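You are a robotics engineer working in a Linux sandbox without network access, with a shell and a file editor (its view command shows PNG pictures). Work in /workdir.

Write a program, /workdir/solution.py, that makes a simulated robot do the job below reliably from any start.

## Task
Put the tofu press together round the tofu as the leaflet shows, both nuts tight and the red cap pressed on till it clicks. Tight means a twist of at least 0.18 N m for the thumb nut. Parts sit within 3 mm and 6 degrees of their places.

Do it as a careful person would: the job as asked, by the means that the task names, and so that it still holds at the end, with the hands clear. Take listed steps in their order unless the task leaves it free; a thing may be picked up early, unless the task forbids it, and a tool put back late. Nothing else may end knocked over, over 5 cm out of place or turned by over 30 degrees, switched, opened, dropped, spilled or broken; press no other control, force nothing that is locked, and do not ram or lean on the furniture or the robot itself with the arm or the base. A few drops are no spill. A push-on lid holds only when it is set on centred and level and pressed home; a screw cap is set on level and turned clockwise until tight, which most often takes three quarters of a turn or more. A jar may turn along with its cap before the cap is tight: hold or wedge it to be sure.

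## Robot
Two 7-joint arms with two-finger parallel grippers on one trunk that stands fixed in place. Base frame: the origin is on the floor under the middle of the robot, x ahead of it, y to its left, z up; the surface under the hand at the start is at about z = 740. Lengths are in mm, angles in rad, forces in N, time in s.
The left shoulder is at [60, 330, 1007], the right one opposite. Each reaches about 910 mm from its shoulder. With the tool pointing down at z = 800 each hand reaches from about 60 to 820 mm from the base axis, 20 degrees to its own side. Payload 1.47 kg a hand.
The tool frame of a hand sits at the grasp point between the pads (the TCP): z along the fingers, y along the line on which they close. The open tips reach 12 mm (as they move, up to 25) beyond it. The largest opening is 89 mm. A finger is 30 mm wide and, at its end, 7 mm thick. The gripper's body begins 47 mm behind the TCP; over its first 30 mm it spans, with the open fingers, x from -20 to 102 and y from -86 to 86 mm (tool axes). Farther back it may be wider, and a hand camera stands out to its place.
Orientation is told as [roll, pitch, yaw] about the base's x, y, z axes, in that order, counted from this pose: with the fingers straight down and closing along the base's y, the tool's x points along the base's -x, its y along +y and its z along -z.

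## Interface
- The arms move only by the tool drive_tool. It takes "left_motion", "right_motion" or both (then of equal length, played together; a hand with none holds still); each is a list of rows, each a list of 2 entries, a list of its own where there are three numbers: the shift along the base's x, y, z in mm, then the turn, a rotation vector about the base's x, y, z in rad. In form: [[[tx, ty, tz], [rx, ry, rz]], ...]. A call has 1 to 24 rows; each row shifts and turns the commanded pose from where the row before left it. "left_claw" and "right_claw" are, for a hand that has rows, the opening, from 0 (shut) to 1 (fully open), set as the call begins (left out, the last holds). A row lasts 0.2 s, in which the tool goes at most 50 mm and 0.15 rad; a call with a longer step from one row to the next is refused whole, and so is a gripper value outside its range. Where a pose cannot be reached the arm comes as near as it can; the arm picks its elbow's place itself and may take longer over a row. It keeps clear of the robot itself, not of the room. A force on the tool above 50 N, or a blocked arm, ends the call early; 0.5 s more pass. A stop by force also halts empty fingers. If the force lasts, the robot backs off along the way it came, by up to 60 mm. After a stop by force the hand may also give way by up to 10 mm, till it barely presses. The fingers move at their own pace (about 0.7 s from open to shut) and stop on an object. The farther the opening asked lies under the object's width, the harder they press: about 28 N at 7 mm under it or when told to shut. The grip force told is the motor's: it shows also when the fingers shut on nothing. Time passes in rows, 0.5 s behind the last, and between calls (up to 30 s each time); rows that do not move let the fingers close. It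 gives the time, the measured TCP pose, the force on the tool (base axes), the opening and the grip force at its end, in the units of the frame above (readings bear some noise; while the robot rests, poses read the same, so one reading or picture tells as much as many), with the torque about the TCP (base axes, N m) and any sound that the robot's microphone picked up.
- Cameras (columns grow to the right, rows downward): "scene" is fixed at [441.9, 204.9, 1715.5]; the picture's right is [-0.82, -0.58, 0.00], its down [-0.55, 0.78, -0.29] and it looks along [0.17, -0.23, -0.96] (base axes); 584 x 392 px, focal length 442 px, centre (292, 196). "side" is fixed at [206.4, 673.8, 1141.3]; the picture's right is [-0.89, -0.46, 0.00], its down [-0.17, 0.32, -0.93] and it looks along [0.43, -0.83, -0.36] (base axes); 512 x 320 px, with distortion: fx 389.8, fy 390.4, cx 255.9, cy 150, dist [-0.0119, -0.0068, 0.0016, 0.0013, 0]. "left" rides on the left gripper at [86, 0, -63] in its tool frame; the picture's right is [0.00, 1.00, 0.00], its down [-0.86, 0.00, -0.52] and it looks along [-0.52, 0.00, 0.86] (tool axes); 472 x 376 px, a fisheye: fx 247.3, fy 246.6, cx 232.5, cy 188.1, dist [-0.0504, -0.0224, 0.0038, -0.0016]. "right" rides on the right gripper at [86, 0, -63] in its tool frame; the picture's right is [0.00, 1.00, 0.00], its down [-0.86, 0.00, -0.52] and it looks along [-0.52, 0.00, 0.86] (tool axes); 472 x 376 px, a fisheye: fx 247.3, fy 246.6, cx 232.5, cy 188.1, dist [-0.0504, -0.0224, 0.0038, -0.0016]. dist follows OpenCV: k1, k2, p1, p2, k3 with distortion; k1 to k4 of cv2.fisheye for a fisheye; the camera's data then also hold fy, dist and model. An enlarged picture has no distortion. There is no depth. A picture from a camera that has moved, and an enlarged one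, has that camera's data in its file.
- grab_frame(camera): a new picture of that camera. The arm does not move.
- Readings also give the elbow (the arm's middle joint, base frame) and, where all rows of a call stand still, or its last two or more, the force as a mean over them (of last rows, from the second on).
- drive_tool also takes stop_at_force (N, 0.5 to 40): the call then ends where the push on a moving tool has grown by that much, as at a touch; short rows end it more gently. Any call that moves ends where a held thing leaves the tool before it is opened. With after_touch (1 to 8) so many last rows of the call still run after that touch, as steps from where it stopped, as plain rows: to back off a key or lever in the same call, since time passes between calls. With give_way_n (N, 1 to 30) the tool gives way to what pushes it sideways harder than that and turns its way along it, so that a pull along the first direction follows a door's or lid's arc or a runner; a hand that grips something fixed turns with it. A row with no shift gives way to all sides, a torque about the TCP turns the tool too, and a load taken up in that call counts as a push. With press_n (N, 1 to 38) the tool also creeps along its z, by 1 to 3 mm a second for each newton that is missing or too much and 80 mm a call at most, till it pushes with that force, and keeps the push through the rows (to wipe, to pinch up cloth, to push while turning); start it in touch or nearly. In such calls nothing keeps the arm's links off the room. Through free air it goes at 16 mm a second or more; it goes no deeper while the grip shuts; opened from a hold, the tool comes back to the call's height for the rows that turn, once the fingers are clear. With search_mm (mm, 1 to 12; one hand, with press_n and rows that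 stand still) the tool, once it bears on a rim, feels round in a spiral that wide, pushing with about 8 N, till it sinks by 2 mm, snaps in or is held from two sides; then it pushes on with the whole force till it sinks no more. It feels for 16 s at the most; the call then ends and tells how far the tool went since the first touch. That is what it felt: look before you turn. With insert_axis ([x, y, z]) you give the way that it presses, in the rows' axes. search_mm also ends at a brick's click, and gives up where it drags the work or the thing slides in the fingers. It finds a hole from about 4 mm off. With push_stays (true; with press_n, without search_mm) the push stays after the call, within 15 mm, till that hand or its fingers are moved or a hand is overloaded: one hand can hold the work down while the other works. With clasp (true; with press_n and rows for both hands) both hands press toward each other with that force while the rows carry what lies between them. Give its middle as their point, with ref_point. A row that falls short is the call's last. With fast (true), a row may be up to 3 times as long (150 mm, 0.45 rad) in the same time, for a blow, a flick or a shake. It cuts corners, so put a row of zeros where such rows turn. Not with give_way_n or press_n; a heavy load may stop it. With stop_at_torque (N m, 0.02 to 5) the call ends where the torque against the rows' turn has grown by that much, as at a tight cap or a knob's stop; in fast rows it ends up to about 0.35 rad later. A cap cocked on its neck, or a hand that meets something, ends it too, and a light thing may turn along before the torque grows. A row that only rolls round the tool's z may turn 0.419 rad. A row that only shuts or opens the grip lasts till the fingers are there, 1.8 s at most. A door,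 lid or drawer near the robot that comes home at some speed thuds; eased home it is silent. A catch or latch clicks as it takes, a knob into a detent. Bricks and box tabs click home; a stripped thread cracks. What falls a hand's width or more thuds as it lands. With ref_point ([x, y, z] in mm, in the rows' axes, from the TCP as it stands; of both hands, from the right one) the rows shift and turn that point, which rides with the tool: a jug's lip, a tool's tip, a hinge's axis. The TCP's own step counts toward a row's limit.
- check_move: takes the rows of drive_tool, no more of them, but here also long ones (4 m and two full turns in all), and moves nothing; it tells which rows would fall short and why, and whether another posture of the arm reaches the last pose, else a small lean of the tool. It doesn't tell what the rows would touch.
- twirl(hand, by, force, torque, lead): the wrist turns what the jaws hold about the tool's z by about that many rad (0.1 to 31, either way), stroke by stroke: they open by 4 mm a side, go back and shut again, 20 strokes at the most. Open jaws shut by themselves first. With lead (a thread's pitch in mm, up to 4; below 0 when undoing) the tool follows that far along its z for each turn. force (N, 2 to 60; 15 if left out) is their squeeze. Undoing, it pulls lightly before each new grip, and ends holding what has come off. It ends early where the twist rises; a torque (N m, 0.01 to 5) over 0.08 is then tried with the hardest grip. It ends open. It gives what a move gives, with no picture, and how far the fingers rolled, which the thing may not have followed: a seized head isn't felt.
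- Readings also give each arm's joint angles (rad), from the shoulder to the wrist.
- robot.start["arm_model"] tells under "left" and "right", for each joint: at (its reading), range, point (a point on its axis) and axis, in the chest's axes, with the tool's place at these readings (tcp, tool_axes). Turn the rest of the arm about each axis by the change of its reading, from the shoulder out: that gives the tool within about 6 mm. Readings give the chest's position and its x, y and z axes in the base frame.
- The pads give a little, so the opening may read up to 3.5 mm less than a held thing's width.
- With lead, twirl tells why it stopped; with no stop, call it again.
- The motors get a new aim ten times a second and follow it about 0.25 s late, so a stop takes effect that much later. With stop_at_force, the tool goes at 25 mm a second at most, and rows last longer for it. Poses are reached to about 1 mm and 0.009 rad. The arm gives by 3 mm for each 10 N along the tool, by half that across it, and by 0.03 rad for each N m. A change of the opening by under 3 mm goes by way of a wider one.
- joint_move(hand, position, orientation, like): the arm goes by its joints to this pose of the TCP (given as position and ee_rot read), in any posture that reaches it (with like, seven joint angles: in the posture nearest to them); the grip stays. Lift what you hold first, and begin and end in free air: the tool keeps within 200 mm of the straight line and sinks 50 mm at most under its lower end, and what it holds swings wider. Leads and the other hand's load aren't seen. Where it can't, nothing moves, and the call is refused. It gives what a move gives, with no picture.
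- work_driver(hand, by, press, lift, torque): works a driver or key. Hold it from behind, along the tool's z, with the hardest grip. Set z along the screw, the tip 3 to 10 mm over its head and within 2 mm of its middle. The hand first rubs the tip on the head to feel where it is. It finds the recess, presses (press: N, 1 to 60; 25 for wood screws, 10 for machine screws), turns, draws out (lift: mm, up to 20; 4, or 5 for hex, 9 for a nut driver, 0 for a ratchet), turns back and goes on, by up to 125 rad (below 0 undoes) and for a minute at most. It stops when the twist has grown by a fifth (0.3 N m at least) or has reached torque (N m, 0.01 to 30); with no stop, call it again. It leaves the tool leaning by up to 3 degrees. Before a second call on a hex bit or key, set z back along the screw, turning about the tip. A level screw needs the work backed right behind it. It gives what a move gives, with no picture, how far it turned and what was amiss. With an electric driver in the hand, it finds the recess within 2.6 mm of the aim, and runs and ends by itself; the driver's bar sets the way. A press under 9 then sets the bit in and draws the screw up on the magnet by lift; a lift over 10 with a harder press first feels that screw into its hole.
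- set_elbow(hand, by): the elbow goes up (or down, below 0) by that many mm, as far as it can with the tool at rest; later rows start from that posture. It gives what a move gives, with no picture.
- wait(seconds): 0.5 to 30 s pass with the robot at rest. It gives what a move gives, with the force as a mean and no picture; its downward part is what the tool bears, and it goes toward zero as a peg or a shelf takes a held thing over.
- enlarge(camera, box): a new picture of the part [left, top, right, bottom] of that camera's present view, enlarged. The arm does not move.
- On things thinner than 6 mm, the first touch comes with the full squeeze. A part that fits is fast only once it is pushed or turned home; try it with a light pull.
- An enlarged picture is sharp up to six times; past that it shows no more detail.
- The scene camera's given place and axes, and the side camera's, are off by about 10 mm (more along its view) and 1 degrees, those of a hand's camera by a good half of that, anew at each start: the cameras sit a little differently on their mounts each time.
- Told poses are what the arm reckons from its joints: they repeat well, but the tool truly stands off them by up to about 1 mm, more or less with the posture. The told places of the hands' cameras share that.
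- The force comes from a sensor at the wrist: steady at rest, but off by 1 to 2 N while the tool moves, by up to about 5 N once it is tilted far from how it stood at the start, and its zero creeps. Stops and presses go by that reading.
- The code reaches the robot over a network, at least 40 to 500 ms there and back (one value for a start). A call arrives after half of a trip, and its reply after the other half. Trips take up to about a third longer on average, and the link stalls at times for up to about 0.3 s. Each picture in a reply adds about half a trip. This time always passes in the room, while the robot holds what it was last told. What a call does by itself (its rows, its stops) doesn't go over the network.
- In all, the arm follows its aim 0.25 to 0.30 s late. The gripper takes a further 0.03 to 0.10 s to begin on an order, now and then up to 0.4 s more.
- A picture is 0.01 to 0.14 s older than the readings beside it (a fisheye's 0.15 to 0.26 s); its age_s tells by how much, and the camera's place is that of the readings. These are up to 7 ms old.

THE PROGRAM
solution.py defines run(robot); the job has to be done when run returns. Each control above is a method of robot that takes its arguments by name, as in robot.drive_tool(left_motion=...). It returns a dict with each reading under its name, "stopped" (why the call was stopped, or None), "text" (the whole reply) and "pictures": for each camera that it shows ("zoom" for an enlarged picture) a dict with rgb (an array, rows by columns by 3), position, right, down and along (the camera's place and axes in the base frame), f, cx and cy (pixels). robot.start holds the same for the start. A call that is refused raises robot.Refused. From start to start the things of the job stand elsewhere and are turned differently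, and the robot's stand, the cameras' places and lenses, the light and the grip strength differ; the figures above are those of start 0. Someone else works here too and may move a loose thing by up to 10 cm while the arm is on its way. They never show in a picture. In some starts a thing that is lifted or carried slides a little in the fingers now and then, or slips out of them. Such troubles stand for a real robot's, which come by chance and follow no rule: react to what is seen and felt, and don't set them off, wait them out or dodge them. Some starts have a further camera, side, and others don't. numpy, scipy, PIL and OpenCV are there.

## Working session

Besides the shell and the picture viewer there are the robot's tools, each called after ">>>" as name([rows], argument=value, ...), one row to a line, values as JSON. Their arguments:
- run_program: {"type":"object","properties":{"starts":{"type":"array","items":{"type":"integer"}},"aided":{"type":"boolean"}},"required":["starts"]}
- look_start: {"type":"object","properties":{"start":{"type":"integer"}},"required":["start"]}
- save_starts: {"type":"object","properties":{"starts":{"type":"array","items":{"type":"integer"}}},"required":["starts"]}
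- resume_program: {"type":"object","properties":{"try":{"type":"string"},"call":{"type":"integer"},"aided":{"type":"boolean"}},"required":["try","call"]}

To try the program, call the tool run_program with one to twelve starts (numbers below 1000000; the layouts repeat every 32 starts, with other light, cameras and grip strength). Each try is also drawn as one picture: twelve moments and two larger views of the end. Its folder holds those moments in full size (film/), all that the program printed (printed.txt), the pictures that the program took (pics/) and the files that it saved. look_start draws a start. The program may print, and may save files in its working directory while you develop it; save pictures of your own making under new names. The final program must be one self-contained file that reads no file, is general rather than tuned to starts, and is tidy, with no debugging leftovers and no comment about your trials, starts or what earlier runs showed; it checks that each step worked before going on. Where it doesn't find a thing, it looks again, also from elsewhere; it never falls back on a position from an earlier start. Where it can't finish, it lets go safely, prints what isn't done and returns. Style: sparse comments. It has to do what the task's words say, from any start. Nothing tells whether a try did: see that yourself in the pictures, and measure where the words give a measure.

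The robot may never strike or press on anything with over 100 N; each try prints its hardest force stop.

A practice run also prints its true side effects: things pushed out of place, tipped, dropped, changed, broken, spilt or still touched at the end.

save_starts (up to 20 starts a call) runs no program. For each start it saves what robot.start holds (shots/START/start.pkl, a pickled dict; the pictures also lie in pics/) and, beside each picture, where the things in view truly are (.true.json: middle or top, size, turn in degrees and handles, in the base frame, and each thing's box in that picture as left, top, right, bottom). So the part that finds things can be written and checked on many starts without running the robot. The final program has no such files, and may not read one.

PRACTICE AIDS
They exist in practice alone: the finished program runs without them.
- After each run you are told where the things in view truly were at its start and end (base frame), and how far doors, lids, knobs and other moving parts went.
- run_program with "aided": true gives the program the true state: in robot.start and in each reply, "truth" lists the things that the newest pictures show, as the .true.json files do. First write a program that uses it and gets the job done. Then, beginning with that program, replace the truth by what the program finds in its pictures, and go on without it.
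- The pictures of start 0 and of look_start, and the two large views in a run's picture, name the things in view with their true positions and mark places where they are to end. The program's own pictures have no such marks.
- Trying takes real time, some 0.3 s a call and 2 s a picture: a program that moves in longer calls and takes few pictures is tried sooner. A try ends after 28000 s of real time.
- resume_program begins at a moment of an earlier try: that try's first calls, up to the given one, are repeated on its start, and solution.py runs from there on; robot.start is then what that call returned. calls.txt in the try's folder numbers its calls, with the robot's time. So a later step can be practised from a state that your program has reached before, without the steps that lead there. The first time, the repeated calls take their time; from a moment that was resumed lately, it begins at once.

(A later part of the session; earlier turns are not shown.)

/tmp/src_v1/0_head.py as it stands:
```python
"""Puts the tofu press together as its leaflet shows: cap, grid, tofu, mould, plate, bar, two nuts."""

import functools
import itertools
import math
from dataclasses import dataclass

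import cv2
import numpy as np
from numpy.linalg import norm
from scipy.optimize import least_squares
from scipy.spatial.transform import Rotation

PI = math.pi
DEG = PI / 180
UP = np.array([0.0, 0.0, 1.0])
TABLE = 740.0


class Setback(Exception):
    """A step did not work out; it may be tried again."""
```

```bash
cd /workdir; cat src/0_head.py src/a_geom.py src/b_parts.py
```

```text
"""Puts the tofu press together as its leaflet shows: cap, grid, tofu, mould, plate, bar, two nuts."""

import collections
import contextlib
import functools
import itertools
import math
from dataclasses import dataclass

import cv2
import numpy as np
from numpy.linalg import norm
from scipy import ndimage
from scipy.optimize import least_squares
from scipy.spatial.transform import Rotation

PI = math.pi
DEG = PI / 180
UP = np.array([0.0, 0.0, 1.0])
TABLE = 740.0


class Setback(Exception):
    """A step did not work out; it may be tried again."""


# ---------------------------------------------------------------- geometry

def frame(xyz=(0, 0, 0), rotvec=(0, 0, 0)):
    T = np.eye(4)
    T[:3, :3] = cv2.Rodrigues(np.array(rotvec, float))[0]
    T[:3, 3] = xyz
    return T


def flat(x, y, z, yaw=0.0):
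    return frame((x, y, z), (0, 0, yaw))


def inv(T):
    out = np.eye(4)
    out[:3, :3] = T[:3, :3].T
    out[:3, 3] = -T[:3, :3].T @ T[:3, 3]
    return out


def apply(T, points):
    return np.asarray(points, float) @ T[:3, :3].T + T[:3, 3]


def shifted(T, by):
    out = T.copy()
    out[:3, 3] += by
    return out


def raised(T, dz):
    return shifted(T, (0, 0, dz))


def turned(T, rotvec, about):
    return frame(about, rotvec) @ shifted(T, np.negative(about))


def turn_of(T):
    return Rotation.from_matrix(T[:3, :3]).as_rotvec()


def yaw_of(T):
    return math.atan2(T[1, 0], T[0, 0])


def tilt_of(T):
    return math.acos(np.clip(T[2, 2], -1, 1))


def wrap(angle, period=2 * PI):
    return (angle + period / 2) % period - period / 2


def unit(v):
    return v / np.maximum(norm(v, axis=-1, keepdims=True), 1e-9)


def rect(length, width, x=0.0, y=0.0, cut=0.0):
    a, b = length / 2, width / 2
    if cut:
        half = np.array([(a, cut - b), (a, b - cut), (a - cut, b), (cut - a, b)])
    else:
        half = np.array([(a, -b), (a, b)])
    return np.vstack([half, -half]) + (x, y)


def disc(diameter, x=0.0, y=0.0, sides=32):
    t = (np.arange(sides) + 0.5) * 2 * PI / sides
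    return np.c_[np.cos(t), np.sin(t)] * diameter / 2 / math.cos(PI / sides) + (x, y)


class Shape:
    """Convex solids, and points on the edges by which a camera can follow them."""

    def __init__(self, step=2.5):
        self.step = step
        self.solids, self.blocks, self.corners = [], [], []
        self.edges = np.zeros((0, 13))

    def edge(self, a, b, n1, n2, crease):
        count = max(1, int(norm(b - a) / self.step + 0.37))
        points = a + np.outer((np.arange(count) + 0.5) / count, b - a)
        rest = np.tile(np.r_[unit(b - a), n1, n2, crease], (count, 1))
        self.edges = np.vstack([self.edges, np.c_[points, rest]])

    def solid(self, *levels, crease=False, outline=True, opaque=True):
        """A solid through (outline, height) levels, from the bottom up."""
        rings = [np.c_[ring, np.full(len(ring), z)] for ring, z in levels]
        count = len(rings[0])
        faces = [np.tile(-UP, (count, 1))]
        faces += [unit(np.cross(np.roll(a, -1, 0) - a, b - a)) for a, b in zip(rings, rings[1:])]
        faces += [np.tile(UP, (count, 1))]
        for k, ring in enumerate(rings if outline else []):
            for i in range(count):
                self.edge(ring[i], ring[(i + 1) % count], faces[k][i], faces[k + 1][i], crease)
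                if k + 1 < len(rings):
                    self.edge(ring[i], rings[k + 1][i], faces[k + 1][i - 1], faces[k + 1][i], False)
        if opaque:
            normals = np.vstack([-UP, *faces[1:-1], UP])
            through = np.vstack([rings[0][0], *rings[:-1], rings[-1][0]])
            self.solids.append((normals, (normals * through).sum(1)))
            self.blocks.append(np.vstack(rings))
        if outline:
            self.corners.append(np.vstack(rings))
        return self

    def prism(self, ring, bottom, top, **options):
        return self.solid((ring, bottom), (ring, top), **options)

    def mark(self, ring, z, facing=1):
        """The rim of a hole in a level face."""
        ring = np.c_[ring, np.full(len(ring), z)]
        for a, b in zip(ring, np.roll(ring, -1, 0)):
            self.edge(a, b, UP * facing, UP * facing, True)
        return self

    def hides(self, points, eye, grow):
        hidden = np.zeros(len(points), bool)
        for normals, offsets in self.solids:
            room = offsets + grow - points @ normals.T
            rate = (eye - points) @ normals.T
            rate[np.abs(rate) < 1e-9] = 1e-9
            t = room / rate
            enter = np.maximum(np.where(rate < 0, t, 0).max(1), 0)
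            leave = np.minimum(np.where(rate > 0, t, 1).min(1), 1)
            hidden |= enter < leave
        return hidden

    def facing(self, eye):
        """Indices of the edge points that show from the eye."""
        e = self.edges
        ray = unit(eye - e[:, :3])
        a, b = (ray * e[:, 6:9]).sum(1), (ray * e[:, 9:12]).sum(1)
        index = np.flatnonzero((a * b < 0) | ((np.minimum(a, b) > 0.1) & (e[:, 12] > 0)))
        return index[~self.hides(e[index, :3], eye, -0.05)]


class Boxes:
    """Boxes (x0, x1, y0, y1, z0, z1) that stand for a body when clearances are reckoned."""

    def __init__(self, *boxes):
        limits = np.array(boxes, float).reshape(-1, 3, 2)
        self.middle, self.half = limits.mean(2), (limits[..., 1] - limits[..., 0]) / 2
        self.corners = np.array([list(itertools.product(*box)) for box in limits])
        self.points = np.vstack([np.linspace(a, b, int(norm(b - a) / 7) + 2) for box in self.corners
                                 for a, b in itertools.combinations(box, 2) if (a != b).sum() == 1])
        self.centre = (self.points.min(0) + self.points.max(0)) / 2
        self.radius = norm(self.points - self.centre, axis=1).max()

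    def lowest(self, pose):
        return apply(pose, self.corners)[..., 2].min()

    def distance(self, points):
        out = np.abs(points[:, None] - self.middle) - self.half
        return (norm(np.maximum(out, 0), axis=2) + np.minimum(out.max(2), 0)).min()

    def gap(self, other, relative):
        """Distance to another body that stands at the given pose relative to this one."""
        far = self.distance(apply(relative, [other.centre])) - other.radius
        if far > 60:
            return far
        return min(self.distance(apply(relative, other.points)),
                   other.distance(apply(inv(relative), self.corners.reshape(-1, 3))))


# ---------------------------------------------------------------- the things

# A tone is log(red / green), log(blue / green), log(green).
# A colour is a range of tones, from in shade to in glare, less the tone of the table's wood; and a tolerance.
WOOD = 0.29, -0.29, 4.2
WHITE = (-0.27, 0.22, 0.6), (-0.28, 0.24, 1.15), (0.055, 0.05, 0.3)
CREAM = (-0.22, 0.09, 0.35), (-0.25, 0.14, 1.0), (0.045, 0.04, 0.35)
PAPER = (-0.28, 0.21, 0.95), (-0.28, 0.21, 1.05), (0.09, 0.10, 0.28)
GREEN = (-0.95, -0.35, -0.1), (-0.52, 0.02, 0.6), (0.10, 0.12, 1.0)
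ORANGE = (0.12, -1.3, -0.3), (0.05, -0.6, 0.0), (0.13, 0.13, 1.0)
PALE_ORANGE = (-0.02, -0.6, 0.6), (-0.1, -0.1, 0.75), (0.04, 0.045, 0.35)
TAN = (-0.02, -0.28, 0.15), (-0.12, -0.04, 0.7), (0.038, 0.045, 0.55)
GREY = (-0.24, 0.21, -0.9), (-0.31, 0.29, 0.15), (0.075, 0.085, 0.3)
DARK_GREY = (-0.24, 0.22, -1.1), (-0.29, 0.28, -0.3), (0.08, 0.08, 0.35)
RED = (0.8, 0.02, -0.7), (0.3, 0.16, 0.2), (0.11, 0.12, 1.1)
BLUE = (-0.55, 0.66, -0.1), (-0.37, 0.47, 0.3), (0.10, 0.08, 0.8)

POSTS = (-88.0, 8.0), (88.0, 8.0)
RECESS = 0.0, 8.0
SPOUT = 50.2, -48.1
STUD_TOP = 135.0
PITCH = 1.25
NUT_WIDTH = 31.4


def block(length, width, bottom, top, bevel):
    narrow, full = rect(length - 2 * bevel, width - 2 * bevel, cut=0.3 * bevel), rect(length, width, cut=bevel)
    return (narrow, bottom), (full, bottom + bevel), (full, top - bevel), (narrow, top)


def centred(length, width, bottom, top, x=0.0, y=0.0):
    return x - length / 2, x + length / 2, y - width / 2, y + width / 2, bottom, top


def base_shape():
    shape = Shape(4).solid(*block(219.8, 134.8, 0, 30, 1.1)).mark(disc(7, *SPOUT), 40)
    for post in POSTS:
        shape.prism(disc(14, *post, 16), 30, 111).prism(disc(8, *post, 16), 111, STUD_TOP)
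    return shape


def grid_shape():
    shape = Shape().prism(rect(108, 49), 0, 16)
    for slot in range(8):
        shape.mark(rect(3, 34, 12 * slot - 42), 16).mark(rect(3, 34, 12 * slot - 42), 0, -1)
    return shape


def mould_shape():
    shape = Shape().prism(rect(117, 58), 0, 58, crease=True, opaque=False).mark(rect(112, 53), 58)
    for side in (-1, 1):
        shape.prism(rect(117, 2.5, 0, 27.75 * side), 0, 58, outline=False)
        shape.prism(rect(2.5, 58, 57.25 * side, 0), 0, 58, outline=False)
    return shape


def plate_shape():
    handle, crown = rect(60, 24, cut=3.5), rect(56, 20, cut=3.5)
    return Shape().solid(*block(108, 49, 0, 8, 0.8)).solid((handle, 8), (handle, 32), (crown, 34), crease=True)


def drilled(shape, diameter, top, *places):
    for x in places:
        shape.mark(disc(diameter, x), top).mark(disc(diameter, x), 0, -1)
    return shape


@dataclass(frozen=True)
class Stance:
    """A way in which a part can lie. Turns are rotation vectors in degrees."""
    grip: float                 # height of the finger tips over its foot
    turn: tuple = (0, 0, 0)     # from upright
    tip: tuple = None           # turned so and let go, it comes to lie nearer to upright


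@dataclass(eq=False)
class Kind:
    name: str
    colour: tuple
    shape: Shape
    body: Boxes
    stances: tuple = (Stance(0),)
    period: float = PI
    two_faced: bool = False     # it is the same upside down
    squeeze: float = 12.0       # how far under its width the fingers are told to shut
    slide: float = 0.0          # how far from its middle they may take it
    lean: float = 0.0

    def stance(self, pose):
        """The stance nearest to a pose, and the look-alike of that pose that goes with it."""
        rolls = np.arange(0, 6.28, self.period)
        twins = [turned(flat(0, 0, 0, roll), (over, 0, 0), self.body.centre)
                 for over in (0, PI)[:1 + self.two_faced] for roll in rolls]
        return min(((stance, pose @ twin) for stance in self.stances for twin in twins),
                   key=lambda item: round(tilt_of(item[1] @ frame(rotvec=-np.radians(item[0].turn))), 4))

    def resting(self, pose):
        """The pose shifted so that the thing's middle is over the origin and its foot at height 0."""
        return shifted(pose, -np.r_[apply(pose, self.body.centre)[:2], self.body.lowest(pose)])


OVER, SIDEWAYS, ENDWAYS = (180, 0, 0), (90, 0, 0), (0, 90, 0)

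BASE = Kind("base", WHITE, base_shape(),
            Boxes(centred(220, 135, 0, 30), centred(10, 10, 30, 40, *SPOUT),
                  *(centred(13, 13, 30, 111, *post) for post in POSTS),
                  *(centred(8, 8, 111, STUD_TOP, *post) for post in POSTS)), period=2 * PI)
GRID = Kind("grid", GREEN, grid_shape(), Boxes(centred(108, 49, 0, 16)),
            (Stance(7.5), Stance(37, SIDEWAYS, (45, 0, 0)), Stance(85, ENDWAYS, (0, 70, 0))), two_faced=True, slide=36)
TOFU = Kind("tofu", CREAM, Shape().solid(*block(104, 45, 0, 36, 2)), Boxes(centred(104, 45, 0, 36)),
            (Stance(10), Stance(29, SIDEWAYS, (55, 0, 0)), Stance(70, ENDWAYS, (0, 70, 0))),
            two_faced=True, squeeze=1.6, slide=8)
MOULD = Kind("mould", ORANGE, mould_shape(), Boxes(centred(117, 58, 0, 58)),
             (Stance(33), Stance(48, SIDEWAYS, (56, 0, 0)), Stance(85, ENDWAYS, (0, 70, 0))),
             two_faced=True, slide=32)
PLATE = Kind("plate", GREEN, plate_shape(), Boxes(centred(108, 49, 0, 8), centred(60, 24, 8, 34)),
             (Stance(16), Stance(39, SIDEWAYS, (-45, 0, 0)), Stance(25, OVER, (38, 0, 0))), slide=20)
BAR = Kind("bar", TAN, drilled(Shape().prism(rect(205.8, 25.6), 0, 16), 9.4, 16, -88, 88),
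           Boxes(centred(206, 26, 0, 16)), (Stance(3), Stance(17, SIDEWAYS, (45, 0, 0))), two_faced=True, slide=48)
NUT = Kind("nut", GREY, drilled(Shape(1).prism(disc(NUT_WIDTH, sides=8), 6, 18).mark(disc(18), 0, -1)
                                .prism(disc(18, sides=16), 0, 6, outline=False), 8.5, 18, 0),
           Boxes(centred(NUT_WIDTH, NUT_WIDTH, 0, 18)),
           (Stance(6), Stance(3, ENDWAYS, (0, -75, 0)), Stance(2, OVER, (0, 80, 0))), period=PI / 4, slide=9)
CAP = Kind("cap", RED, Shape(1).solid((disc(20), 0), (disc(20), 18), (disc(16), 20)).mark(disc(12), 0, -1),
           Boxes(centred(20, 20, 0, 20)),
           (Stance(5), Stance(2, ENDWAYS, (0, -70, 0)), Stance(2, OVER, (0, 70, 0))), period=PI / 32, slide=10)
DISH = Kind("dish", BLUE, Shape(4).prism(rect(150, 95, cut=11), 0, 10), Boxes(centred(150, 95, 0, 10)))
LEAFLET = Kind("leaflet", PAPER, Shape(10).prism(rect(297, 420, 148.5), -3, 0),
               Boxes((0, 297, -210, 210, -60, 0)), period=2 * PI, lean=-62 * DEG)
```

```bash
cd /workdir; cat src/c_vision.py
```

```text
# ---------------------------------------------------------------- vision

def tones(image):
    log = np.log(np.asarray(image, np.float32) + 6)
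    return np.dstack([log[..., 0] - log[..., 1], log[..., 2] - log[..., 1], log[..., 1]])


def usual_tone(tone, near, spread):
    alike = tone[norm((tone - near)[..., :2], axis=2) < spread]
    return np.median(alike, axis=0) if len(alike) else np.array(near)


def told_pose(picture):
    axes = Rotation.from_matrix(np.c_[picture["right"], picture["down"], picture["along"]])
    return frame(picture["position"], axes.as_rotvec())


class Camera:
    def __init__(self, robot, name, box=(0, 0, 1, 1)):
        self.robot, self.name = robot, name
        first = robot.start["pictures"][name]
        self.focal, self.centre = first["f"], np.array([first["cx"], first["cy"]])
        self.size = np.array(first["rgb"].shape[1::-1])
        self.box = np.tile(self.size, 2) * box
        tone = tones(first["rgb"])
        self.wood = usual_tone(tone, usual_tone(tone, WOOD, 0.2), 0.1)
        self.mount, self.correction, self.calibrated = told_pose(first), np.eye(4), False

    def square(self, middle, half):
        half = np.clip(half, 32, self.size.min() / 2)
        middle = np.clip(middle, half, self.size - half)
        return np.r_[middle - half, middle + half]

    def fisheye_box(self, place, radius):
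        ray = apply(inv(self.mount @ self.correction), place)
        return self.square(self.centre + self.focal * math.acos(unit(ray)[2]) * unit(ray[:2]),
                           self.focal * math.atan2(radius, norm(ray)))

    def look(self, box=None):
        box = (self.box if box is None else box).astype(int).tolist()
        return View(self.robot.enlarge(camera=self.name, box=box)["pictures"]["zoom"], self)


class View:
    """A picture without distortion, and the pose of the camera that took it."""

    def __init__(self, picture, camera):
        self.image = cv2.GaussianBlur(np.asarray(picture["rgb"], np.float32), (0, 0), 0.8)
        self.mount = camera.mount
        self.pose = self.mount @ camera.correction @ inv(self.mount) @ told_pose(picture)
        self.focal = picture["f"]
        self.centre = np.array([picture["cx"], picture["cy"]]) - 0.5
        self.clear = np.pad(np.ones(np.array(self.image.shape[:2]) - 4, np.uint8), 2)
        self.grain = 2 + 1.5 * np.median(norm(self.image[:, 2:] - self.image[:, :-2], axis=2))
        tone = tones(self.image)
        self.tone = tone - np.r_[camera.wood[:2], usual_tone(tone, camera.wood, 0.15)[2]].astype(np.float32)

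    def project(self, pose, points):
        q = apply(inv(self.pose) @ pose, points)
        return q[:, :2] / np.maximum(q[:, 2:], 5) * self.focal + self.centre

    def on_level(self, pixel, z):
        ray = self.pose[:3, :3] @ np.r_[(pixel - self.centre) / self.focal, 1]
        return self.pose[:3, 3] + ray * (z - self.pose[2, 3]) / min(ray[2], -0.05)

    def scale(self, point):
        """Pixels to the millimetre at a point."""
        return self.focal / max(apply(inv(self.pose), point)[2], 40)

    def shows(self, pixels):
        return sample(self.clear, pixels[None], cv2.INTER_NEAREST)[0] > 0 if len(pixels) else np.zeros(0, bool)

    def cover(self, pose, solids, grow):
        """Leaves out of account what these convex solids hide."""
        for corners in solids:
            if apply(inv(self.pose) @ pose, corners)[:, 2].min() > 5:
                hull = cv2.convexHull(self.project(pose, corners).round().astype(np.int32))
                cv2.fillConvexPoly(self.clear, hull, 0)
                cv2.polylines(self.clear, [hull], True, 0, 1 + int(2 * grow * self.scale(apply(pose, corners[0]))))

    def likeness(self, colour):
        shade, glare, tolerance = np.array(colour, np.float32)
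        tone, span = (self.tone - shade) / tolerance, (glare - shade) / tolerance
        nearest = np.clip(tone @ span / (span @ span), 0, 1)[..., None] * span
        return np.clip(2 - norm(tone - nearest, axis=2), 0, 1)


def sample(image, pixels, how=cv2.INTER_CUBIC):
    return cv2.remap(image, pixels.astype(np.float32), None, how)


def match(view, alike, kind, pose, turns, reach):
    """Turns and shifts a thing's silhouette to where it covers its colour best. Gives score and pose."""
    middle = np.vstack(kind.shape.corners).mean(0)
    place = apply(pose, middle)
    size = norm(np.vstack(kind.shape.corners) - middle, axis=1).max() * view.scale(place)
    zoom, half, room = 36 / size, 56, int(reach * 36 / size) + 2
    origin = view.project(pose, [middle])[0]
    to_patch = np.c_[np.eye(2) * zoom, half + room - origin * zoom]
    patch = cv2.warpAffine((2 * alike - 1) * view.clear, to_patch, (2 * (half + room) + 1,) * 2)
    if kind in (MOULD, DISH):
        patch = cv2.morphologyEx(patch, cv2.MORPH_CLOSE, np.ones((27, 27)))
    best = -1.0, pose
    for turn in turns:
        trial = turned(pose, turn * UP, place)
        inside = np.zeros((2 * half + 1,) * 2, np.uint8)
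        for corners in kind.shape.corners:
            outline = ((view.project(trial, corners) - origin) * zoom + half) * 16
            cv2.fillConvexPoly(inside, cv2.convexHull(outline.astype(np.int32)), 1, shift=4)
        around = cv2.dilate(inside, np.ones((11, 11))) - inside
        kernel = (inside / max(inside.sum(), 1) - around / max(around.sum(), 1)) / 2
        _, score, _, at = cv2.minMaxLoc(cv2.matchTemplate(patch, kernel.astype(np.float32), cv2.TM_CCORR))
        if score > best[0]:
            best = score, shifted(trial, view.on_level(origin + (np.array(at) - room) / zoom, place[2]) - place)
    return best


def spot(view, kind, rest):
    """Where a thing that lies as in the pose rest may be in the picture: (score, pose), the best first."""
    alike = view.likeness(kind.colour)
    corners = apply(rest, np.vstack(kind.shape.corners))
    middle, extent = corners.mean(0), np.sort(np.ptp(corners[:, :2], axis=0))
    blobs = cv2.morphologyEx((alike > 0.5) * view.clear, cv2.MORPH_OPEN, np.ones((2, 2)))
    turns = np.arange(*((-0.4, 0.5) if kind is LEAFLET else (0, kind.period)), min(0.2, 0.8 * extent[0] / extent[1]))
    found = []
    for left, top, width, height, area in cv2.connectedComponentsWithStats(blobs)[2][1:]:
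        place = view.on_level(np.array([left + width / 2, top + height / 2]), middle[2])
        scale = view.scale(place)
        if area < 0.1 * extent.prod() * scale ** 2:
            continue
        reach = extent[1] * scale
        seeds = [np.linspace(start, start + span, 2 * int(1 + span / reach / 1.6) + 1)[1::2]
                 for start, span in ((left, width), (top, height))]
        for seed in itertools.product(*seeds) if len(seeds[0]) * len(seeds[1]) < 20 else []:
            place = view.on_level(np.array(seed), middle[2])
            if 200 < place[0] < 1150 and abs(place[1]) < 800:
                pose = shifted(rest, place - middle)
                score, pose = match(view, alike, kind, pose, turns, reach)
                if score > 0.25:
                    found.append(match(view, alike, kind, pose, np.arange(-4, 5) * 0.04, reach / 4))
    return sorted(found, key=lambda item: -item[0])


def slotted(view, pose):
    """Whether a green thing at this pose shows the slots of the grid."""
    along, across = np.meshgrid(np.arange(-48, 48), np.arange(-14, 15, 2))
    pixels = view.project(pose, np.c_[along.ravel(), across.ravel(), np.full(along.size, 16)])
    shown = view.shows(pixels)
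    light = sample(view.tone, pixels[None])[0, shown, 2]
    return shown.any() and abs(np.mean((light - light.mean()) * np.exp(2j * PI * along.ravel()[shown] / 12))) > 0.03


def edge_offsets(view, shape, pose, reach, blockers=()):
    """For the edge points in sight: place, way across the edge, how far that way the picture has it, and if at all."""
    eye = apply(inv(pose), view.pose[:3, 3])
    edges = shape.edges[shape.facing(eye)]
    edges = edges[view.shows(view.project(pose, edges[:, :3]))]
    for other, at in blockers:
        into = inv(at) @ pose
        edges = edges[~other.hides(apply(into, edges[:, :3]), apply(into, eye), 0.8)]
    points, along = edges[:, :3], edges[:, 3:6]
    across = unit(np.cross(points - eye, along))
    if not len(points):
        return points, across, np.zeros(0), np.zeros(0, bool)
    pixels = view.project(pose, points)
    sideways = view.project(pose, points + across) - pixels
    onward = unit(view.project(pose, points + along) - pixels)[:, None]
    normal = onward[..., ::-1] * (-0.8, 0.8)
    steps = np.linspace(-1, 1, 41)
    spans = np.maximum(reach, 2.5 / norm(sideways, axis=1))
    line = pixels[:, None] + sideways[:, None] * np.outer(spans, steps)[..., None]
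    contrast = norm(sum(sample(view.image, line + k * onward + normal) - sample(view.image, line + k * onward - normal)
                        for k in (-1.5, 0, 1.5)), axis=2) / 3
    before, here, after = contrast[:, :-2], contrast[:, 1:-1], contrast[:, 2:]
    peaks = (here >= before) & (here > after) & (here > view.grain)
    best = np.arange(len(points)), (peaks * np.sqrt(here) * np.exp(-steps[1:-1] ** 2)).argmax(1)
    bend = np.minimum(before[best] - 2 * here[best] + after[best], -1e-6)
    offsets = spans * (steps[1:-1][best[1]] + 0.025 * np.clip((before[best] - after[best]) / bend, -1, 1))
    return points, across, offsets, peaks[best]


def slopes(pose, points, across):
    """How the offsets change with a shift and a turn in the frame that the pose is given in."""
    across = across @ pose[:3, :3].T
    return np.c_[across, np.cross(apply(pose, points), across)]


def solve(rows, offsets, doubt, so_far, noise):
    """A least-squares step that passes over outliers and minds how much each unknown is in doubt."""
    prior = 2 / np.square(doubt)
    step = np.zeros(len(prior))
    for _ in range(6):
        weighted = rows / (1 + ((offsets - rows @ step) / noise) ** 2)[:, None] ** 2
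        step = np.linalg.solve(weighted.T @ rows + np.diag(prior), weighted.T @ offsets - prior * so_far)
    return step


# How much in doubt the shifts (mm) and turns (rad) of a thing are.
LYING = 20, 20, 0.5, 0.002, 0.002, 0.5
LOOSE = 20, 20, 10, 0.02, 0.02, 0.5
AFAR = 20, 20, 30, 0.02, 0.02, 0.5
FALLEN = 5, 5, 5, 0.2, 0.2, 0.2
GRIPPED = 6, 0.5, 6, 0.01, 0.1, 0.02
PINCHED = 0.3, 0.3, 3, 0.005, 0.005, 0.005
STEADY = 0.3, 0.3, 0.2, 0.003, 0.003, 0.005


def refine(views, shape, pose, doubt, pivot, blockers):
    """Gives for each edge point in sight whether it agrees with its picture, and the pose."""
    moved = np.zeros(6)
    for span in np.geomspace(5, 1, 8):
        points, across, offsets, seen = map(np.concatenate, zip(*(edge_offsets(view, shape, pose, span, blockers)
                                                                  for view in views)))
        if seen.sum() < 25:
            return np.zeros(len(seen) + 1, bool), pose
        step = solve(slopes(inv(pivot) @ pose, points, across)[seen], offsets[seen], doubt, moved, 0.4 * span)
        pose = pivot @ frame(step[:3], step[3:]) @ inv(pivot) @ pose
        moved += step
    return seen & (np.abs(offsets) < 0.3 * len(views) ** 0.5 + 0.5 / views[0].scale(pose[:3, 3])), pose


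def fit(views, shape, guesses, doubt=LYING, pivot=None, blockers=()):
    """Lays a shape's edges on those in the pictures. Gives the share of them that agree, and the pose."""
    nudges = [n for n, d in zip(np.diag([7, 7, 7, 0.1, 0.1, 0.1]), doubt) if d > 0.7 * n.max()]
    best = 0.0, guesses[0]
    for nudge in [np.zeros(6), *nudges, *(-n for n in nudges)]:
        for guess in guesses:
            about = frame(guess[:3, 3]) if pivot is None else pivot
            start = about @ frame(nudge[:3], nudge[3:]) @ inv(about) @ guess
            agree, pose = refine(views, shape, start, doubt, about, blockers)
            if agree.mean() > best[0] + 0.02:
                best = agree.mean(), pose
        if best[0] > 0.93:
            break
    return best


def fit_camera(sightings):
    """How a hand's camera truly sits, and where a thing on the table is, from (view, seen pose) pairs."""
    def unpack(x):
        return frame(x[:3], x[3:6]), flat(x[6], x[7], TABLE, x[8])

    def misses(x):
        correction, pose = unpack(x)
        errors = [inv(pose) @ view.mount @ correction @ inv(view.mount) @ seen for view, seen in sightings]
        return np.r_[x[:3] / 8, x[3:6] / 0.012, np.ravel([(e[:3, 3] / 0.5, turn_of(e) / 0.004) for e in errors])]

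    while len(sightings) >= 4:
        first = sightings[0][1]
        result = least_squares(misses, np.r_[np.zeros(6), first[:2, 3], yaw_of(first)], x_scale="jac", loss="soft_l1")
        worst = np.abs(result.fun).reshape(-1, 6).max(1)
        if worst.max() < 8:
            return unpack(result.x)
        del sightings[worst[1:].argmax()]
    raise Setback("too few views of the base agree")


def colour_votes(view, kind):
    """For each pixel: 1 if it has the thing's colour, -1 if it has not, 0 if it is left out of account."""
    colours = {NUT: [DARK_GREY], MOULD: [ORANGE, PALE_ORANGE]}.get(kind, [kind.colour])
    return (2 * np.max([view.likeness(colour) for colour in colours], axis=0) - 1) * view.clear


def gather(views, kind, near):
    """The middle of the lump of a thing's colour on which several views agree, or None."""
    step, radius = 6, kind.body.radius
    points = np.mgrid[-180:181:step, -180:181:step, 6:160:step].transpose(1, 2, 3, 0) + (*near[:2], TABLE)
    votes = sum(sample(colour_votes(view, kind), view.project(np.eye(4), points.reshape(-1, 3))
                       .reshape(len(points), -1, 2), cv2.INTER_LINEAR) for view in views)
    filled = np.clip(votes.reshape(points.shape[:3]) - 1, 0, None)
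    inner, outer = (ndimage.gaussian_filter(filled, k * radius / step, mode="constant") for k in (0.5, 1.2))
    middle = points.reshape(-1, 3)[(inner - 1.5 * outer).argmax()]
    lump = filled * (norm(points - middle, axis=3) < 1.4 * radius)
    return np.tensordot(lump, points, 3) / lump.sum() if lump.sum() > radius else None


def tumbles(views, kind, middle, blockers):
    """Poses in any attitude in which a thing's silhouette covers its colour: (score, pose), the best first."""
    side, centre, radius = 80, kind.body.centre, kind.body.radius
    patches = []
    for view in views:
        pitch = 3 * radius * view.scale(middle) / side
        corner = view.project(np.eye(4), [middle])[0] - pitch * side / 2
        pixels = corner + pitch * np.dstack(np.meshgrid(range(side), range(side)))
        votes = sample(cv2.GaussianBlur(colour_votes(view, kind), (0, 0), pitch / 3), pixels, cv2.INTER_LINEAR)
        rays = np.c_[pixels.reshape(-1, 2) - view.centre, np.full(side * side, view.focal)]
        for other, at in blockers:
            into = inv(at) @ view.pose
            hidden = other.hides(apply(into, rays / view.scale(middle)), into[:3, 3], 0).reshape(side, side)
            votes[hidden & (votes < 0)] *= 0.3
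        patches.append((view, corner, pitch, votes))
    total = sum(votes.clip(0).sum() for *_, votes in patches) + 1

    def rated(pose):
        score = 0
        for view, corner, pitch, votes in patches:
            inside = np.zeros((side, side), np.uint8)
            for corners in kind.shape.blocks:
                outline = (view.project(pose, corners) - corner) * 16 / pitch
                cv2.fillConvexPoly(inside, cv2.convexHull(outline.astype(np.int32)), 1, shift=4)
            score += (votes * inside).sum()
        return score / total, pose

    def best(items, count):
        return sorted(items, key=lambda item: -item[0])[:count]

    chance = np.random.default_rng(0)
    found = [rated(turned(frame(middle - centre), turn, middle)) for turn in Rotation.random(400, 0).as_rotvec()]
    for count, spreads in ((40, np.geomspace(0.25, 0.08, 40)), (10, np.geomspace(0.12, 0.015, 120))):
        found = best(found, count)
        for spread, k in itertools.product(spreads, range(count)):
            shift, turn = chance.normal(0, spread, (2, 3)) * (chance.random((2, 3)) < 0.5)
            found[k], = best([found[k], rated(found[k][1] @ turned(frame(shift * radius / 2), 2 * turn, centre))], 1)
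    return best(found, 10)
```

```bash
cd /workdir; cat src/d_arm.py src/e_table.py
```

```text
# ---------------------------------------------------------------- the arms

DOWN = np.diag([-1.0, 1.0, -1.0, 1.0])
STILL = (0, 0, 0), (0, 0, 0)
PADS = 0, 0, 15
WIDEST = 88.9
STRETCH = 641.0     # from shoulder to wrist, with some in reserve


def tip(width):
    """How far the fingers reach beyond the TCP at this opening."""
    return math.sqrt(55 ** 2 - (width / 2 - 9) ** 2) - 30


@functools.lru_cache(None)
def hand_bodies(width):
    """The fingers, and the rest of the hand."""
    end, inner = tip(width), width / 2
    finger = [(-16, 16, inner, inner + thick, end - back, end - front)
              for thick, front, back in ((7, 0, 18), (14, 18, 40), (24, 40, 62))]
    knuckle = 60 + 0.3 * width
    return (Boxes(*finger, *((x0, x1, -y1, -y0, z0, z1) for x0, x1, y0, y1, z0, z1 in finger)),
            Boxes((-8, 8, -knuckle, knuckle, end - 100, end - 62), (-26, 26, -52, 52, -85, -47),
                  (-38, 38, -52, 52, -150, -85), (-56, -30, -17, 17, -122, -78), (74, 110, -17, 17, -96, -57),
                  (30, 80, -7, 7, -130, -85), (-48, 48, -48, 48, -290, -150)))


def swing_and_yaw(pose):
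    axis = pose[:3, 2]
    swing = unit(np.cross(-UP, axis)) * math.acos(np.clip(-axis[2], -1, 1))
    return swing, yaw_of(frame(rotvec=-swing) @ pose @ DOWN)


def tool_pose(position, yaw, swing=(0, 0, 0)):
    return frame(position, swing) @ flat(0, 0, 0, yaw) @ DOWN


def rows_between(poses):
    return [(b[:3, 3] - a[:3, 3], turn_of(b @ inv(a))) for a, b in zip(poses, poses[1:])]


class Arm:
    def __init__(self, robot, name):
        self.robot, self.name = robot, name
        self.side = 1 if name == "left" else -1
        self.shoulder = np.add(robot.start["chest position"], robot.start["arm_model"][name]["point"][0])
        self.camera = Camera(robot, name, (0.2, 0.21, 0.8, 0.91))
        self.load = self.held = None    # the thing in the fingers, and its pose in the tool's frame
        self.grasp = self.pose = None
        self.clicked = False
        self.read(robot.start)

    def read(self, reply):
        def own(key):
            return np.array(reply[f"{self.name}_{key}"], float)
        pose = frame(own("position"), Rotation.from_euler("xyz", own("ee_rot")).as_rotvec()) @ DOWN
        if self.pose is not None:
            self.camera.mount = pose @ inv(self.pose) @ self.camera.mount
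        self.pose, self.joints = pose, own("joint angles")
        self.force, self.twist, self.elbow = own("wrist_force"), own("moment")[2], own("elbow")
        self.width, self.squeeze = float(own("width")), float(own("grasp_force"))

    def bearing(self, point):
        return math.atan2(point[1] - self.shoulder[1], point[0] - self.shoulder[0])

    def winding(self, pose):
        """Roughly how far the last joint is from its lower stop at this pose."""
        return self.side * (swing_and_yaw(pose)[1] - self.bearing(pose[:3, 3])) % (2 * PI)

    def upright(self, position, winding):
        return tool_pose(position, self.bearing(position) + self.side * winding)

    def wrist(self, pose):
        flange, axis = apply(pose, (0, 0, -247)), pose[:3, 2]
        inward = self.shoulder - flange
        return flange + 76 * unit(inward - axis * (inward @ axis))

    def slack(self, pose):
        return STRETCH - norm(self.wrist(pose) - self.shoulder)

    def reaches(self, pose, lift=0.0):
        return min(self.slack(pose), self.slack(raised(pose, lift))) > 0 and 0.3 < self.winding(pose) < 5.8

    def drawn_in(self, pose):
        for _ in range(100):
            if self.slack(pose) > 0:
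                break
            pose = shifted(pose, 3 * unit((self.shoulder - pose[:3, 3]) * (1, 1, 0)))
        return pose

    def course(self, goal, start=None):
        """Poses on the straight way to the goal, turning the way that the last joint allows."""
        winding = self.winding(self.pose if start is None else start)
        if start is None:
            start, winding = self.pose, self.joints[6] + PI + wrap(winding - self.joints[6] - PI)
        a, b = (np.r_[pose[:3, 3], self.bearing(pose[:3, 3]) + self.side * wound, swing_and_yaw(pose)[0]]
                for pose, wound in ((start, winding), (goal, self.winding(goal))))
        count = max(norm((b - a)[:3]) / 35, norm((b - a)[3:]) / 0.135)
        return [tool_pose(v[:3], v[3], v[4:]) for v in np.linspace(a, b, int(count) + 2)]

    def can_pass(self, *poses):
        way = [self.pose]
        for start, goal in zip((None, *poses), poses):
            way += self.course(goal, start)[:0:-10][::-1]
        try:
            reply = self.robot.check_move(**{f"{self.name}_motion": np.array(rows_between(way)).tolist()})
        except self.robot.Refused:
            return False
        return not any("fall short" in key for key in reply)

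    def drive(self, rows, **options):
        reply = self.robot.drive_tool(**{f"{self.name}_motion": np.array(rows, float).tolist()}, **options)
        self.read(reply)
        self.clicked |= any(sound in str(reply.get("heard")) for sound in ("click", "snap"))
        stopped = reply["stopped"]
        if self.load and not self.holds():
            part = self.release()
            part.lose()
            self.grip(self.grasp.width + 7)
            raise Setback(f"the {part.kind.name} has slipped out of the {self.name} hand")
        if stopped and ("left the tool" in stopped or not any(key.startswith("stop_at") for key in options)):
            raise Setback(f"the {self.name} hand was stopped: {stopped.split(';')[0]}")
        return reply

    def holds(self):
        """Whether the fingers press on something. A grip may go slack for a moment and still hold."""
        if self.squeeze < 1:
            self.read(self.robot.wait(seconds=1.5))
        return self.squeeze >= 1

    def droops(self):
        """The load's pose in the tool's frame, and those that it may swing to if it is held far from its middle."""
        lever = np.cross(apply(self.held, self.load.kind.body.centre) - PADS, -self.pose[2, :3])[1]
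        return [turned(self.held, (0, math.copysign(swing, lever), 0), PADS)
                for swing in np.linspace(0, 0.8, 6 if abs(lever) > 38 else 1)]

    def release(self):
        part, self.load = self.load, None
        part.pose = self.pose @ self.held
        return part

    def lift_elbow(self):
        """Keeps the elbow over the line from shoulder to wrist, and so away from the walls."""
        for _ in range(6):
            if abs(np.sin(self.joints[1:3]).prod()) < 0.2:
                break
            before = self.elbow
            self.read(self.robot.set_elbow(hand=self.name, by=200))
            if norm(self.elbow - before) < 3:
                break

    def wrist_flipped(self):
        return abs(self.joints[4]) > PI / 2 or self.joints[5] < 0

    def untwist(self, goal):
        """Goes by the joints to an upright pose near the shoulder, in the plain posture."""
        like = [-self.side * self.bearing(goal[:3, 3]), -0.8, 0, 2.6, 0, 1.4, self.winding(goal) - PI]
        angles = Rotation.from_rotvec(turn_of(goal @ DOWN)).as_euler("xyz")
        with contextlib.suppress(self.robot.Refused):
            self.read(self.robot.joint_move(hand=self.name, position=goal[:3, 3].tolist(),
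                                            orientation=angles.tolist(), like=like))

    def sweep(self, poses):
        """Follows a long way in legs, with the elbow kept up."""
        start = self.bearing(self.pose[:3, 3])
        for _, (*leg,) in itertools.groupby(poses, lambda pose: int((self.bearing(pose[:3, 3]) - start) / 0.3)):
            self.lift_elbow()
            self.follow(leg, rest=2 * (leg[-1] is poses[-1]))

    def follow(self, poses, rest=0, **options):
        rows = []
        for shift, turn in rows_between([self.pose, *poses]):
            count = int(max(norm(shift) / 49, norm(turn) / 0.149)) + 1
            rows += [(shift / count, turn / count)] * count
        rows += [STILL] * rest
        for first in range(0, len(rows), 24):
            if self.drive(rows[first:first + 24], **options)["stopped"]:
                raise Setback(f"the {self.name} hand met something on its way")

    def settle(self, goal, steps):
        """Comes down to the goal in steps, so that the scatter of the joints averages out."""
        self.follow([raised(goal, 2 * steps)], rest=2, stop_at_force=8)
        for step in range(steps):
            (shift, turn), = rows_between([self.pose, raised(goal, 2 * (steps - step))])
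            gain = 1 if norm(shift) > 2 else 1 / (step + 2)
            self.drive([(gain * shift - 2 * UP, gain * turn), STILL])
        if norm(goal[:3, 3] - self.pose[:3, 3]) > 3:
            raise Setback(f"the {self.name} hand falls short of its aim")

    def feel(self, shift, force, step=1.0):
        """Goes that far, or till it meets this force."""
        count = int(norm(shift) / step) + 1
        for first in range(0, count, 24):
            reply = self.drive([(shift / count, (0, 0, 0))] * min(24, count - first), stop_at_force=force)
            if reply["stopped"]:
                break
        return reply

    def stroke(self, way=1):
        """How far the wrist can still roll clockwise, or the other way."""
        return 2.65 + way * self.side * self.joints[6]

    def spin(self, angle, lead=0.0, **options):
        """Rolls the upright hand clockwise. Tells whether it was stopped."""
        count = int(abs(angle) / (0.14 if "ref_point" in options else 0.41)) + 1
        row = -UP * lead * angle / count / (2 * PI), -UP * angle / count
        return bool(self.drive([row] * count, **options)["stopped"])

    def grip(self, width):
        self.drive([STILL] * 3, **{f"{self.name}_claw": float(np.clip(width / WIDEST, 0, 1))})

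    def rise(self, height):
        stages = np.linspace(0, height, int(height / 30) + 2)[1:]
        self.follow([self.drawn_in(raised(self.pose, dz)) for dz in stages], rest=2)

    def mask(self, view, own):
        """Leaves this arm out of account in a picture."""
        fingers, rest = hand_bodies(round(self.width))
        view.cover(self.pose, fingers.corners, 1.5 if own and self.camera.calibrated else 8)
        if not own:
            view.cover(self.pose, rest.corners, 8)
            cube = np.array(list(itertools.product((-50, 50), repeat=3)))
            joints = self.shoulder, self.elbow, self.wrist(self.pose), apply(self.pose, (0, 0, -247))
            view.cover(np.eye(4), [np.vstack([a + cube, b + cube]) for a, b in zip(joints, joints[1:])], 8)


# ---------------------------------------------------------------- what lies where

@dataclass(eq=False)
class Thing:
    kind: Kind
    seat: np.ndarray = None     # its place on the base
    entry: float = 0.0          # how far over that place it may first touch
    pose: np.ndarray = None
    lost_at: np.ndarray = None
    mounted: bool = False
    fast: bool = False          # it has clicked, or is screwed tight

    def lose(self):
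        self.lost_at, self.pose, self.mounted = apply(self.pose, self.kind.body.centre), None, False

    def lies_plainly(self):
        """Whether it lies upright on the table, for all that is known."""
        if self.pose is None:
            return self.lost_at is None
        return tilt_of(self.pose) < 0.06 + abs(self.kind.lean) and self.pose[2, 3] < TABLE + 8


def differ(kind, a, b):
    """By how many millimetres and radians two poses of a thing differ."""
    change = inv(a) @ b
    return norm(change[:3, 3]), max(abs(wrap(yaw_of(change), kind.period)) * (kind.period >= PI), tilt_of(change))


class Table:
    def __init__(self, robot):
        self.arms = Arm(robot, "left"), Arm(robot, "right")
        self.scene = Camera(robot, "scene")
        self.leaflet, self.base, self.dish = Thing(LEAFLET), Thing(BASE), Thing(DISH)
        self.parts = [Thing(kind, flat(*place, height), entry) for kind, place, height, entry in (
            (CAP, SPOUT, 30, 10), (GRID, RECESS, 24, 6), (TOFU, RECESS, 40, 0), (MOULD, RECESS, 30, 46),
            (PLATE, RECESS, 76, 12), (BAR, RECESS, 111, 24), (NUT, POSTS[0], 127, 8), (NUT, POSTS[1], 127, 8))]

    def standing(self, *without):
        without += tuple(arm.load for arm in self.arms)
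        return [thing for thing in (self.leaflet, self.base, self.dish, *self.parts)
                if thing.pose is not None and thing not in without]

    def on_base(self):
        return [part for part in self.standing(self.leaflet, self.base, self.dish)
                if part.kind.body.lowest(part.pose) > TABLE + 20
                and norm(apply(inv(self.base.pose) @ part.pose, part.kind.body.centre)[:2] / (115, 72), np.inf) < 1]

    def on_seat(self, part):
        """Whether a part sits in its place; a cap or a nut may still have to be made fast."""
        seat = self.base.pose @ part.seat
        rise = np.clip(part.pose[2, 3] - seat[2, 3], 0, part.entry * (part.kind in (CAP, NUT)))
        shift, turn = differ(part.kind, raised(seat, rise), part.pose)
        return shift < 2.7 and turn < 4 * DEG

    def put(self, thing, pose):
        if thing is self.base and thing.pose is not None:
            for part in self.on_base():
                part.pose = pose @ inv(thing.pose) @ part.pose
        thing.pose, thing.lost_at = pose, None

    def pair_nuts(self):
        """Gives the left nut to the left stud."""
        a, b = self.parts[-2:]
        if all(nut.pose is not None and nut.lies_plainly() for nut in (a, b)):
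            if (a.pose - b.pose)[1, 3] * (self.base.pose @ (a.seat - b.seat))[1, 3] < 0:
                a.seat, b.seat = b.seat, a.seat

    def gap(self, body, pose, *without):
        return min((thing.kind.body.gap(body, inv(thing.pose) @ pose) for thing in self.standing(*without)), default=99)

    def neighbours(self, part, within):
        gaps = {other: other.kind.body.gap(part.kind.body, inv(other.pose) @ part.pose)
                for other in self.standing(part)}
        return sorted((other for other in gaps if gaps[other] < within), key=gaps.get)

    def room(self, arm, pose, width, *without):
        """Free space round hand and forearm. The fingers get by with a third as much."""
        fingers, rest = hand_bodies(round(width))
        if fingers.lowest(pose) < TABLE + 1:
            return 0
        wrist = arm.wrist(pose)
        forearm = wrist + np.outer((0, 70, 140), unit(arm.shoulder - wrist))
        return min(3 * self.gap(fingers, pose, *without), self.gap(rest, pose, *without),
                   rest.lowest(pose) - TABLE, wrist[2] - 70 - TABLE,
                   *(t.kind.body.distance(apply(inv(t.pose), forearm)) - 70 for t in self.standing(*without)))

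    def skyline(self, cell, margin):
        """A map of how high things stand, indexed by x / cell and (y + 1000) / cell."""
        heights = np.zeros((2000 // cell,) * 2, np.float32)
        boxes = [box for thing in self.standing() for box in apply(thing.pose, thing.kind.body.corners)]
        for box in sorted(boxes, key=lambda box: box[:, 2].max()):
            outline = ((box[:, 1::-1] + (1000, 0)) / cell).round().astype(np.int32)
            cv2.fillConvexPoly(heights, cv2.convexHull(outline), box[:, 2].max() - TABLE)
        return cv2.dilate(heights, cv2.getStructuringElement(cv2.MORPH_ELLIPSE, (2 * margin // cell + 1,) * 2))

    def look(self, camera, box=None):
        view = camera.look(box)
        for arm in self.arms:
            arm.mask(view, own=arm.camera is camera)
        return view

    def blockers(self, thing, guess=None):
        """(shape, pose) of all that may hide a thing. What is on the base goes along with a guess at its pose."""
        riding = self.on_base() if thing is self.base and thing.pose is not None else []
        return ([(other.kind.shape, guess @ inv(thing.pose) @ other.pose if other in riding else other.pose)
                 for other in self.standing(thing, self.dish, self.leaflet)]
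                + [(arm.load.kind.shape, arm.pose @ arm.held) for arm in self.arms if arm.load])

    def measure(self, views, thing, guesses, doubt=LYING):
        return fit(views, thing.kind.shape, guesses, doubt, blockers=self.blockers(thing, guesses[0]))

    def follow(self, views, thing, least=0.8):
        """Measures a thing anew if it shows about where it was."""
        share, pose = self.measure(views, thing, [thing.pose])
        if share > least:
            self.put(thing, pose)
        return share > least

    def candidates(self, view, thing):
        taken = [other.pose for other in self.standing(thing) if other.kind.colour is thing.kind.colour]
        poses = []
        for score, pose in spot(view, thing.kind, frame((0, 0, TABLE), (0, thing.kind.lean, 0))):
            if score > 0.35 and all(norm((pose - other)[:2, 3]) > 25 for other in poses + taken):
                poses.append(pose)
        if self.dish.pose is not None and thing in self.parts:
            poses = [raised(p, 4 * (DISH.body.distance(apply(inv(self.dish.pose), [p[:3, 3]])) < 3)) for p in poses]
        return poses[:3]

    def identify(self, view, thing, pose, doubt=LYING):
        """The exact pose of a thing that seems to be about there, or None if it is something else."""
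        share, pose = self.measure([view], thing, [pose], doubt)
        if thing is self.base and share < 0.93:
            share, pose = max((self.measure([view], thing, [pose @ flat(0, 0, 0, turn)], doubt) for turn in (0, PI)),
                              key=lambda item: item[0])
        if thing.kind.colour is GREEN and slotted(view, pose) != (thing.kind is GRID):
            return None
        return pose if share > (0.72 if thing is self.base else 0.65) else None

    def find(self, views, thing):
        """Looks for a thing in a hand's pictures."""
        if thing.pose is not None and self.follow(views, thing):
            return True
        for pose in self.candidates(views[0], thing) if thing.lies_plainly() else []:
            pose = self.identify(views[0], thing, pose)
            if pose is not None:
                self.put(thing, pose)
                return True
        return thing.pose is not None and self.follow(views, thing, 0.65)

    def close_up(self, view, kind, pose):
        pixels = view.project(pose, np.vstack(kind.shape.corners))
        box = self.scene.square((pixels.min(0) + pixels.max(0)) / 2, 0.6 * np.ptp(pixels, axis=0).max())
        return self.look(self.scene, box)

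    def survey(self):
        """Brings all that the scene camera shows up to date. Gives the things that it saw."""
        view, seen = self.look(self.scene), []
        for thing in (self.leaflet, self.base, self.dish, *self.parts)[:None if self.scene.calibrated else 2]:
            if thing.mounted or any(thing is arm.load for arm in self.arms):
                continue
            if thing.lies_plainly() and self.find_from_afar(view, thing):
                seen.append(thing)
            if thing.pose is not None and thing is not self.dish and (thing in seen or thing is self.leaflet):
                view.cover(thing.pose, thing.kind.shape.corners, 2)
        return seen

    def find_from_afar(self, view, thing):
        guesses = self.candidates(view, thing)
        for guess in guesses if thing.pose is not None else []:
            turn = wrap(yaw_of(guess) - yaw_of(thing.pose), PI)
            if norm((guess - thing.pose)[:2, 3]) < 14 and (abs(turn) < 0.15 or thing.kind.period < PI):
                return True
        if thing.pose is not None and view.shows(view.project(thing.pose, thing.kind.body.points)).mean() < 0.8:
            return False
        for guess in guesses:
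            if thing in (self.leaflet, self.dish):
                pose = fit([view], thing.kind.shape, [guess])[1]
            else:
                pose = self.identify(self.close_up(view, thing.kind, guess), thing, guess, AFAR)
                if pose is None:
                    continue
                pose = flat(*view.on_level(view.project(pose, [(0, 0, 0)])[0], guess[2, 3]), yaw_of(pose))
            self.put(thing, pose)
            return True
        return False

    def align_scene(self):
        """Corrects the scene camera's pose, so that it sees the base where a hand measured it."""
        view = self.look(self.scene)
        self.scene.calibrated = True
        for guess in self.candidates(view, self.base):
            guess = flat(*guess[:3, 3], yaw_of(self.base.pose))
            share, seen = fit([self.close_up(view, BASE, guess)], BASE.shape, [guess], AFAR)
            if share > 0.6:
                self.scene.correction = inv(view.mount) @ self.base.pose @ inv(seen) @ view.mount
                self.leaflet.pose = None
                return

    def without_lookalikes(self, views, part):
        """The views, with the other things that could pass for this part left out of account."""
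        views = list(views)
        for view, other in itertools.product(views, self.standing(part)):
            alike = other.kind.colour is part.kind.colour or (part.kind, other.kind) == (MOULD, BAR)
            if other is self.leaflet or alike and (other.fast or not other.mounted):
                view.cover(other.pose, other.kind.shape.corners, 2)
            elif other is self.base and part.kind is NUT:
                view.cover(other.pose, BASE.shape.corners[1:], 1)
        return views

    def patches(self, view, part):
        """Places where a picture shows a patch that could be this part, however it lies; the likeliest first."""
        view, = self.without_lookalikes([view], part)
        blobs = cv2.morphologyEx((colour_votes(view, part.kind) > 0).astype(np.uint8), cv2.MORPH_OPEN, np.ones((2, 2)))
        _, _, stats, middles = cv2.connectedComponentsWithStats(blobs)
        face, found = np.ptp(part.kind.body.points, axis=0)[:2].prod(), []
        for area, middle in zip(stats[1:, 4], middles[1:]):
            place = view.on_level(middle, TABLE + 20)
            size = area / view.scale(place) ** 2 / face
            if 0.12 < size < 2.5 and 220 < place[0] < 1000 and abs(place[1]) < 650:
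                strayed = 0 if part.lost_at is None else norm(place - part.lost_at)
                found.append((abs(math.log(size)) + strayed / 120, place))
        return [place for _, place in sorted(found, key=lambda item: item[0])][:3]

    def make_out(self, views, part, middle):
        """Finds how a part lies, whichever way up, from close views of it. Tells whether that worked."""
        kind, centre, blockers, found = part.kind, part.kind.body.centre, self.blockers(part), []
        views = self.without_lookalikes(views, part)
        guesses = [pose for score, pose in tumbles(views, kind, middle, blockers) if score > 0.3]
        twists = (PI, 0, 0), (PI / 2, 0, 0), (-PI / 2, 0, 0), (0, 0, kind.period / 2)
        guesses += [pose @ turned(np.eye(4), twist, centre) for pose in guesses[:3] for twist in twists]
        guesses += [flat(*middle, k * kind.period / 3) @ frame(rotvec=(over, 0, 0)) @ frame(-centre)
                    for over in (0, PI) for k in range(3 * (kind.period < PI))]
        for guess in guesses:
            agree, pose = refine(views, kind.shape, guess, FALLEN, frame(apply(guess, centre)), blockers)
            afloat = abs(min(kind.body.lowest(pose) - TABLE, max(0, self.gap(kind.body, pose, part)))) > 3
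            if agree.mean() > 0.68 + 0.15 * afloat:
                found.append(((agree.sum() - (~agree).sum()) / (1 + afloat), pose))
        if found:
            self.put(part, self.settled(part, max(found, key=lambda item: item[0])[1]))
        return bool(found)

    def settled(self, part, pose):
        """A measured pose, made level if it nearly is."""
        stance, pose = part.kind.stance(pose)
        up = (pose @ frame(rotvec=-np.radians(stance.turn)))[:3, 2]
        if up[2] > math.cos(0.02 + 1.5 / part.kind.body.radius):
            pose = turned(pose, np.cross(up, UP), apply(pose, part.kind.body.centre))
            gap = part.kind.body.lowest(pose) - TABLE
            pose = raised(pose, -gap * (gap < 2.5))
        return pose
```

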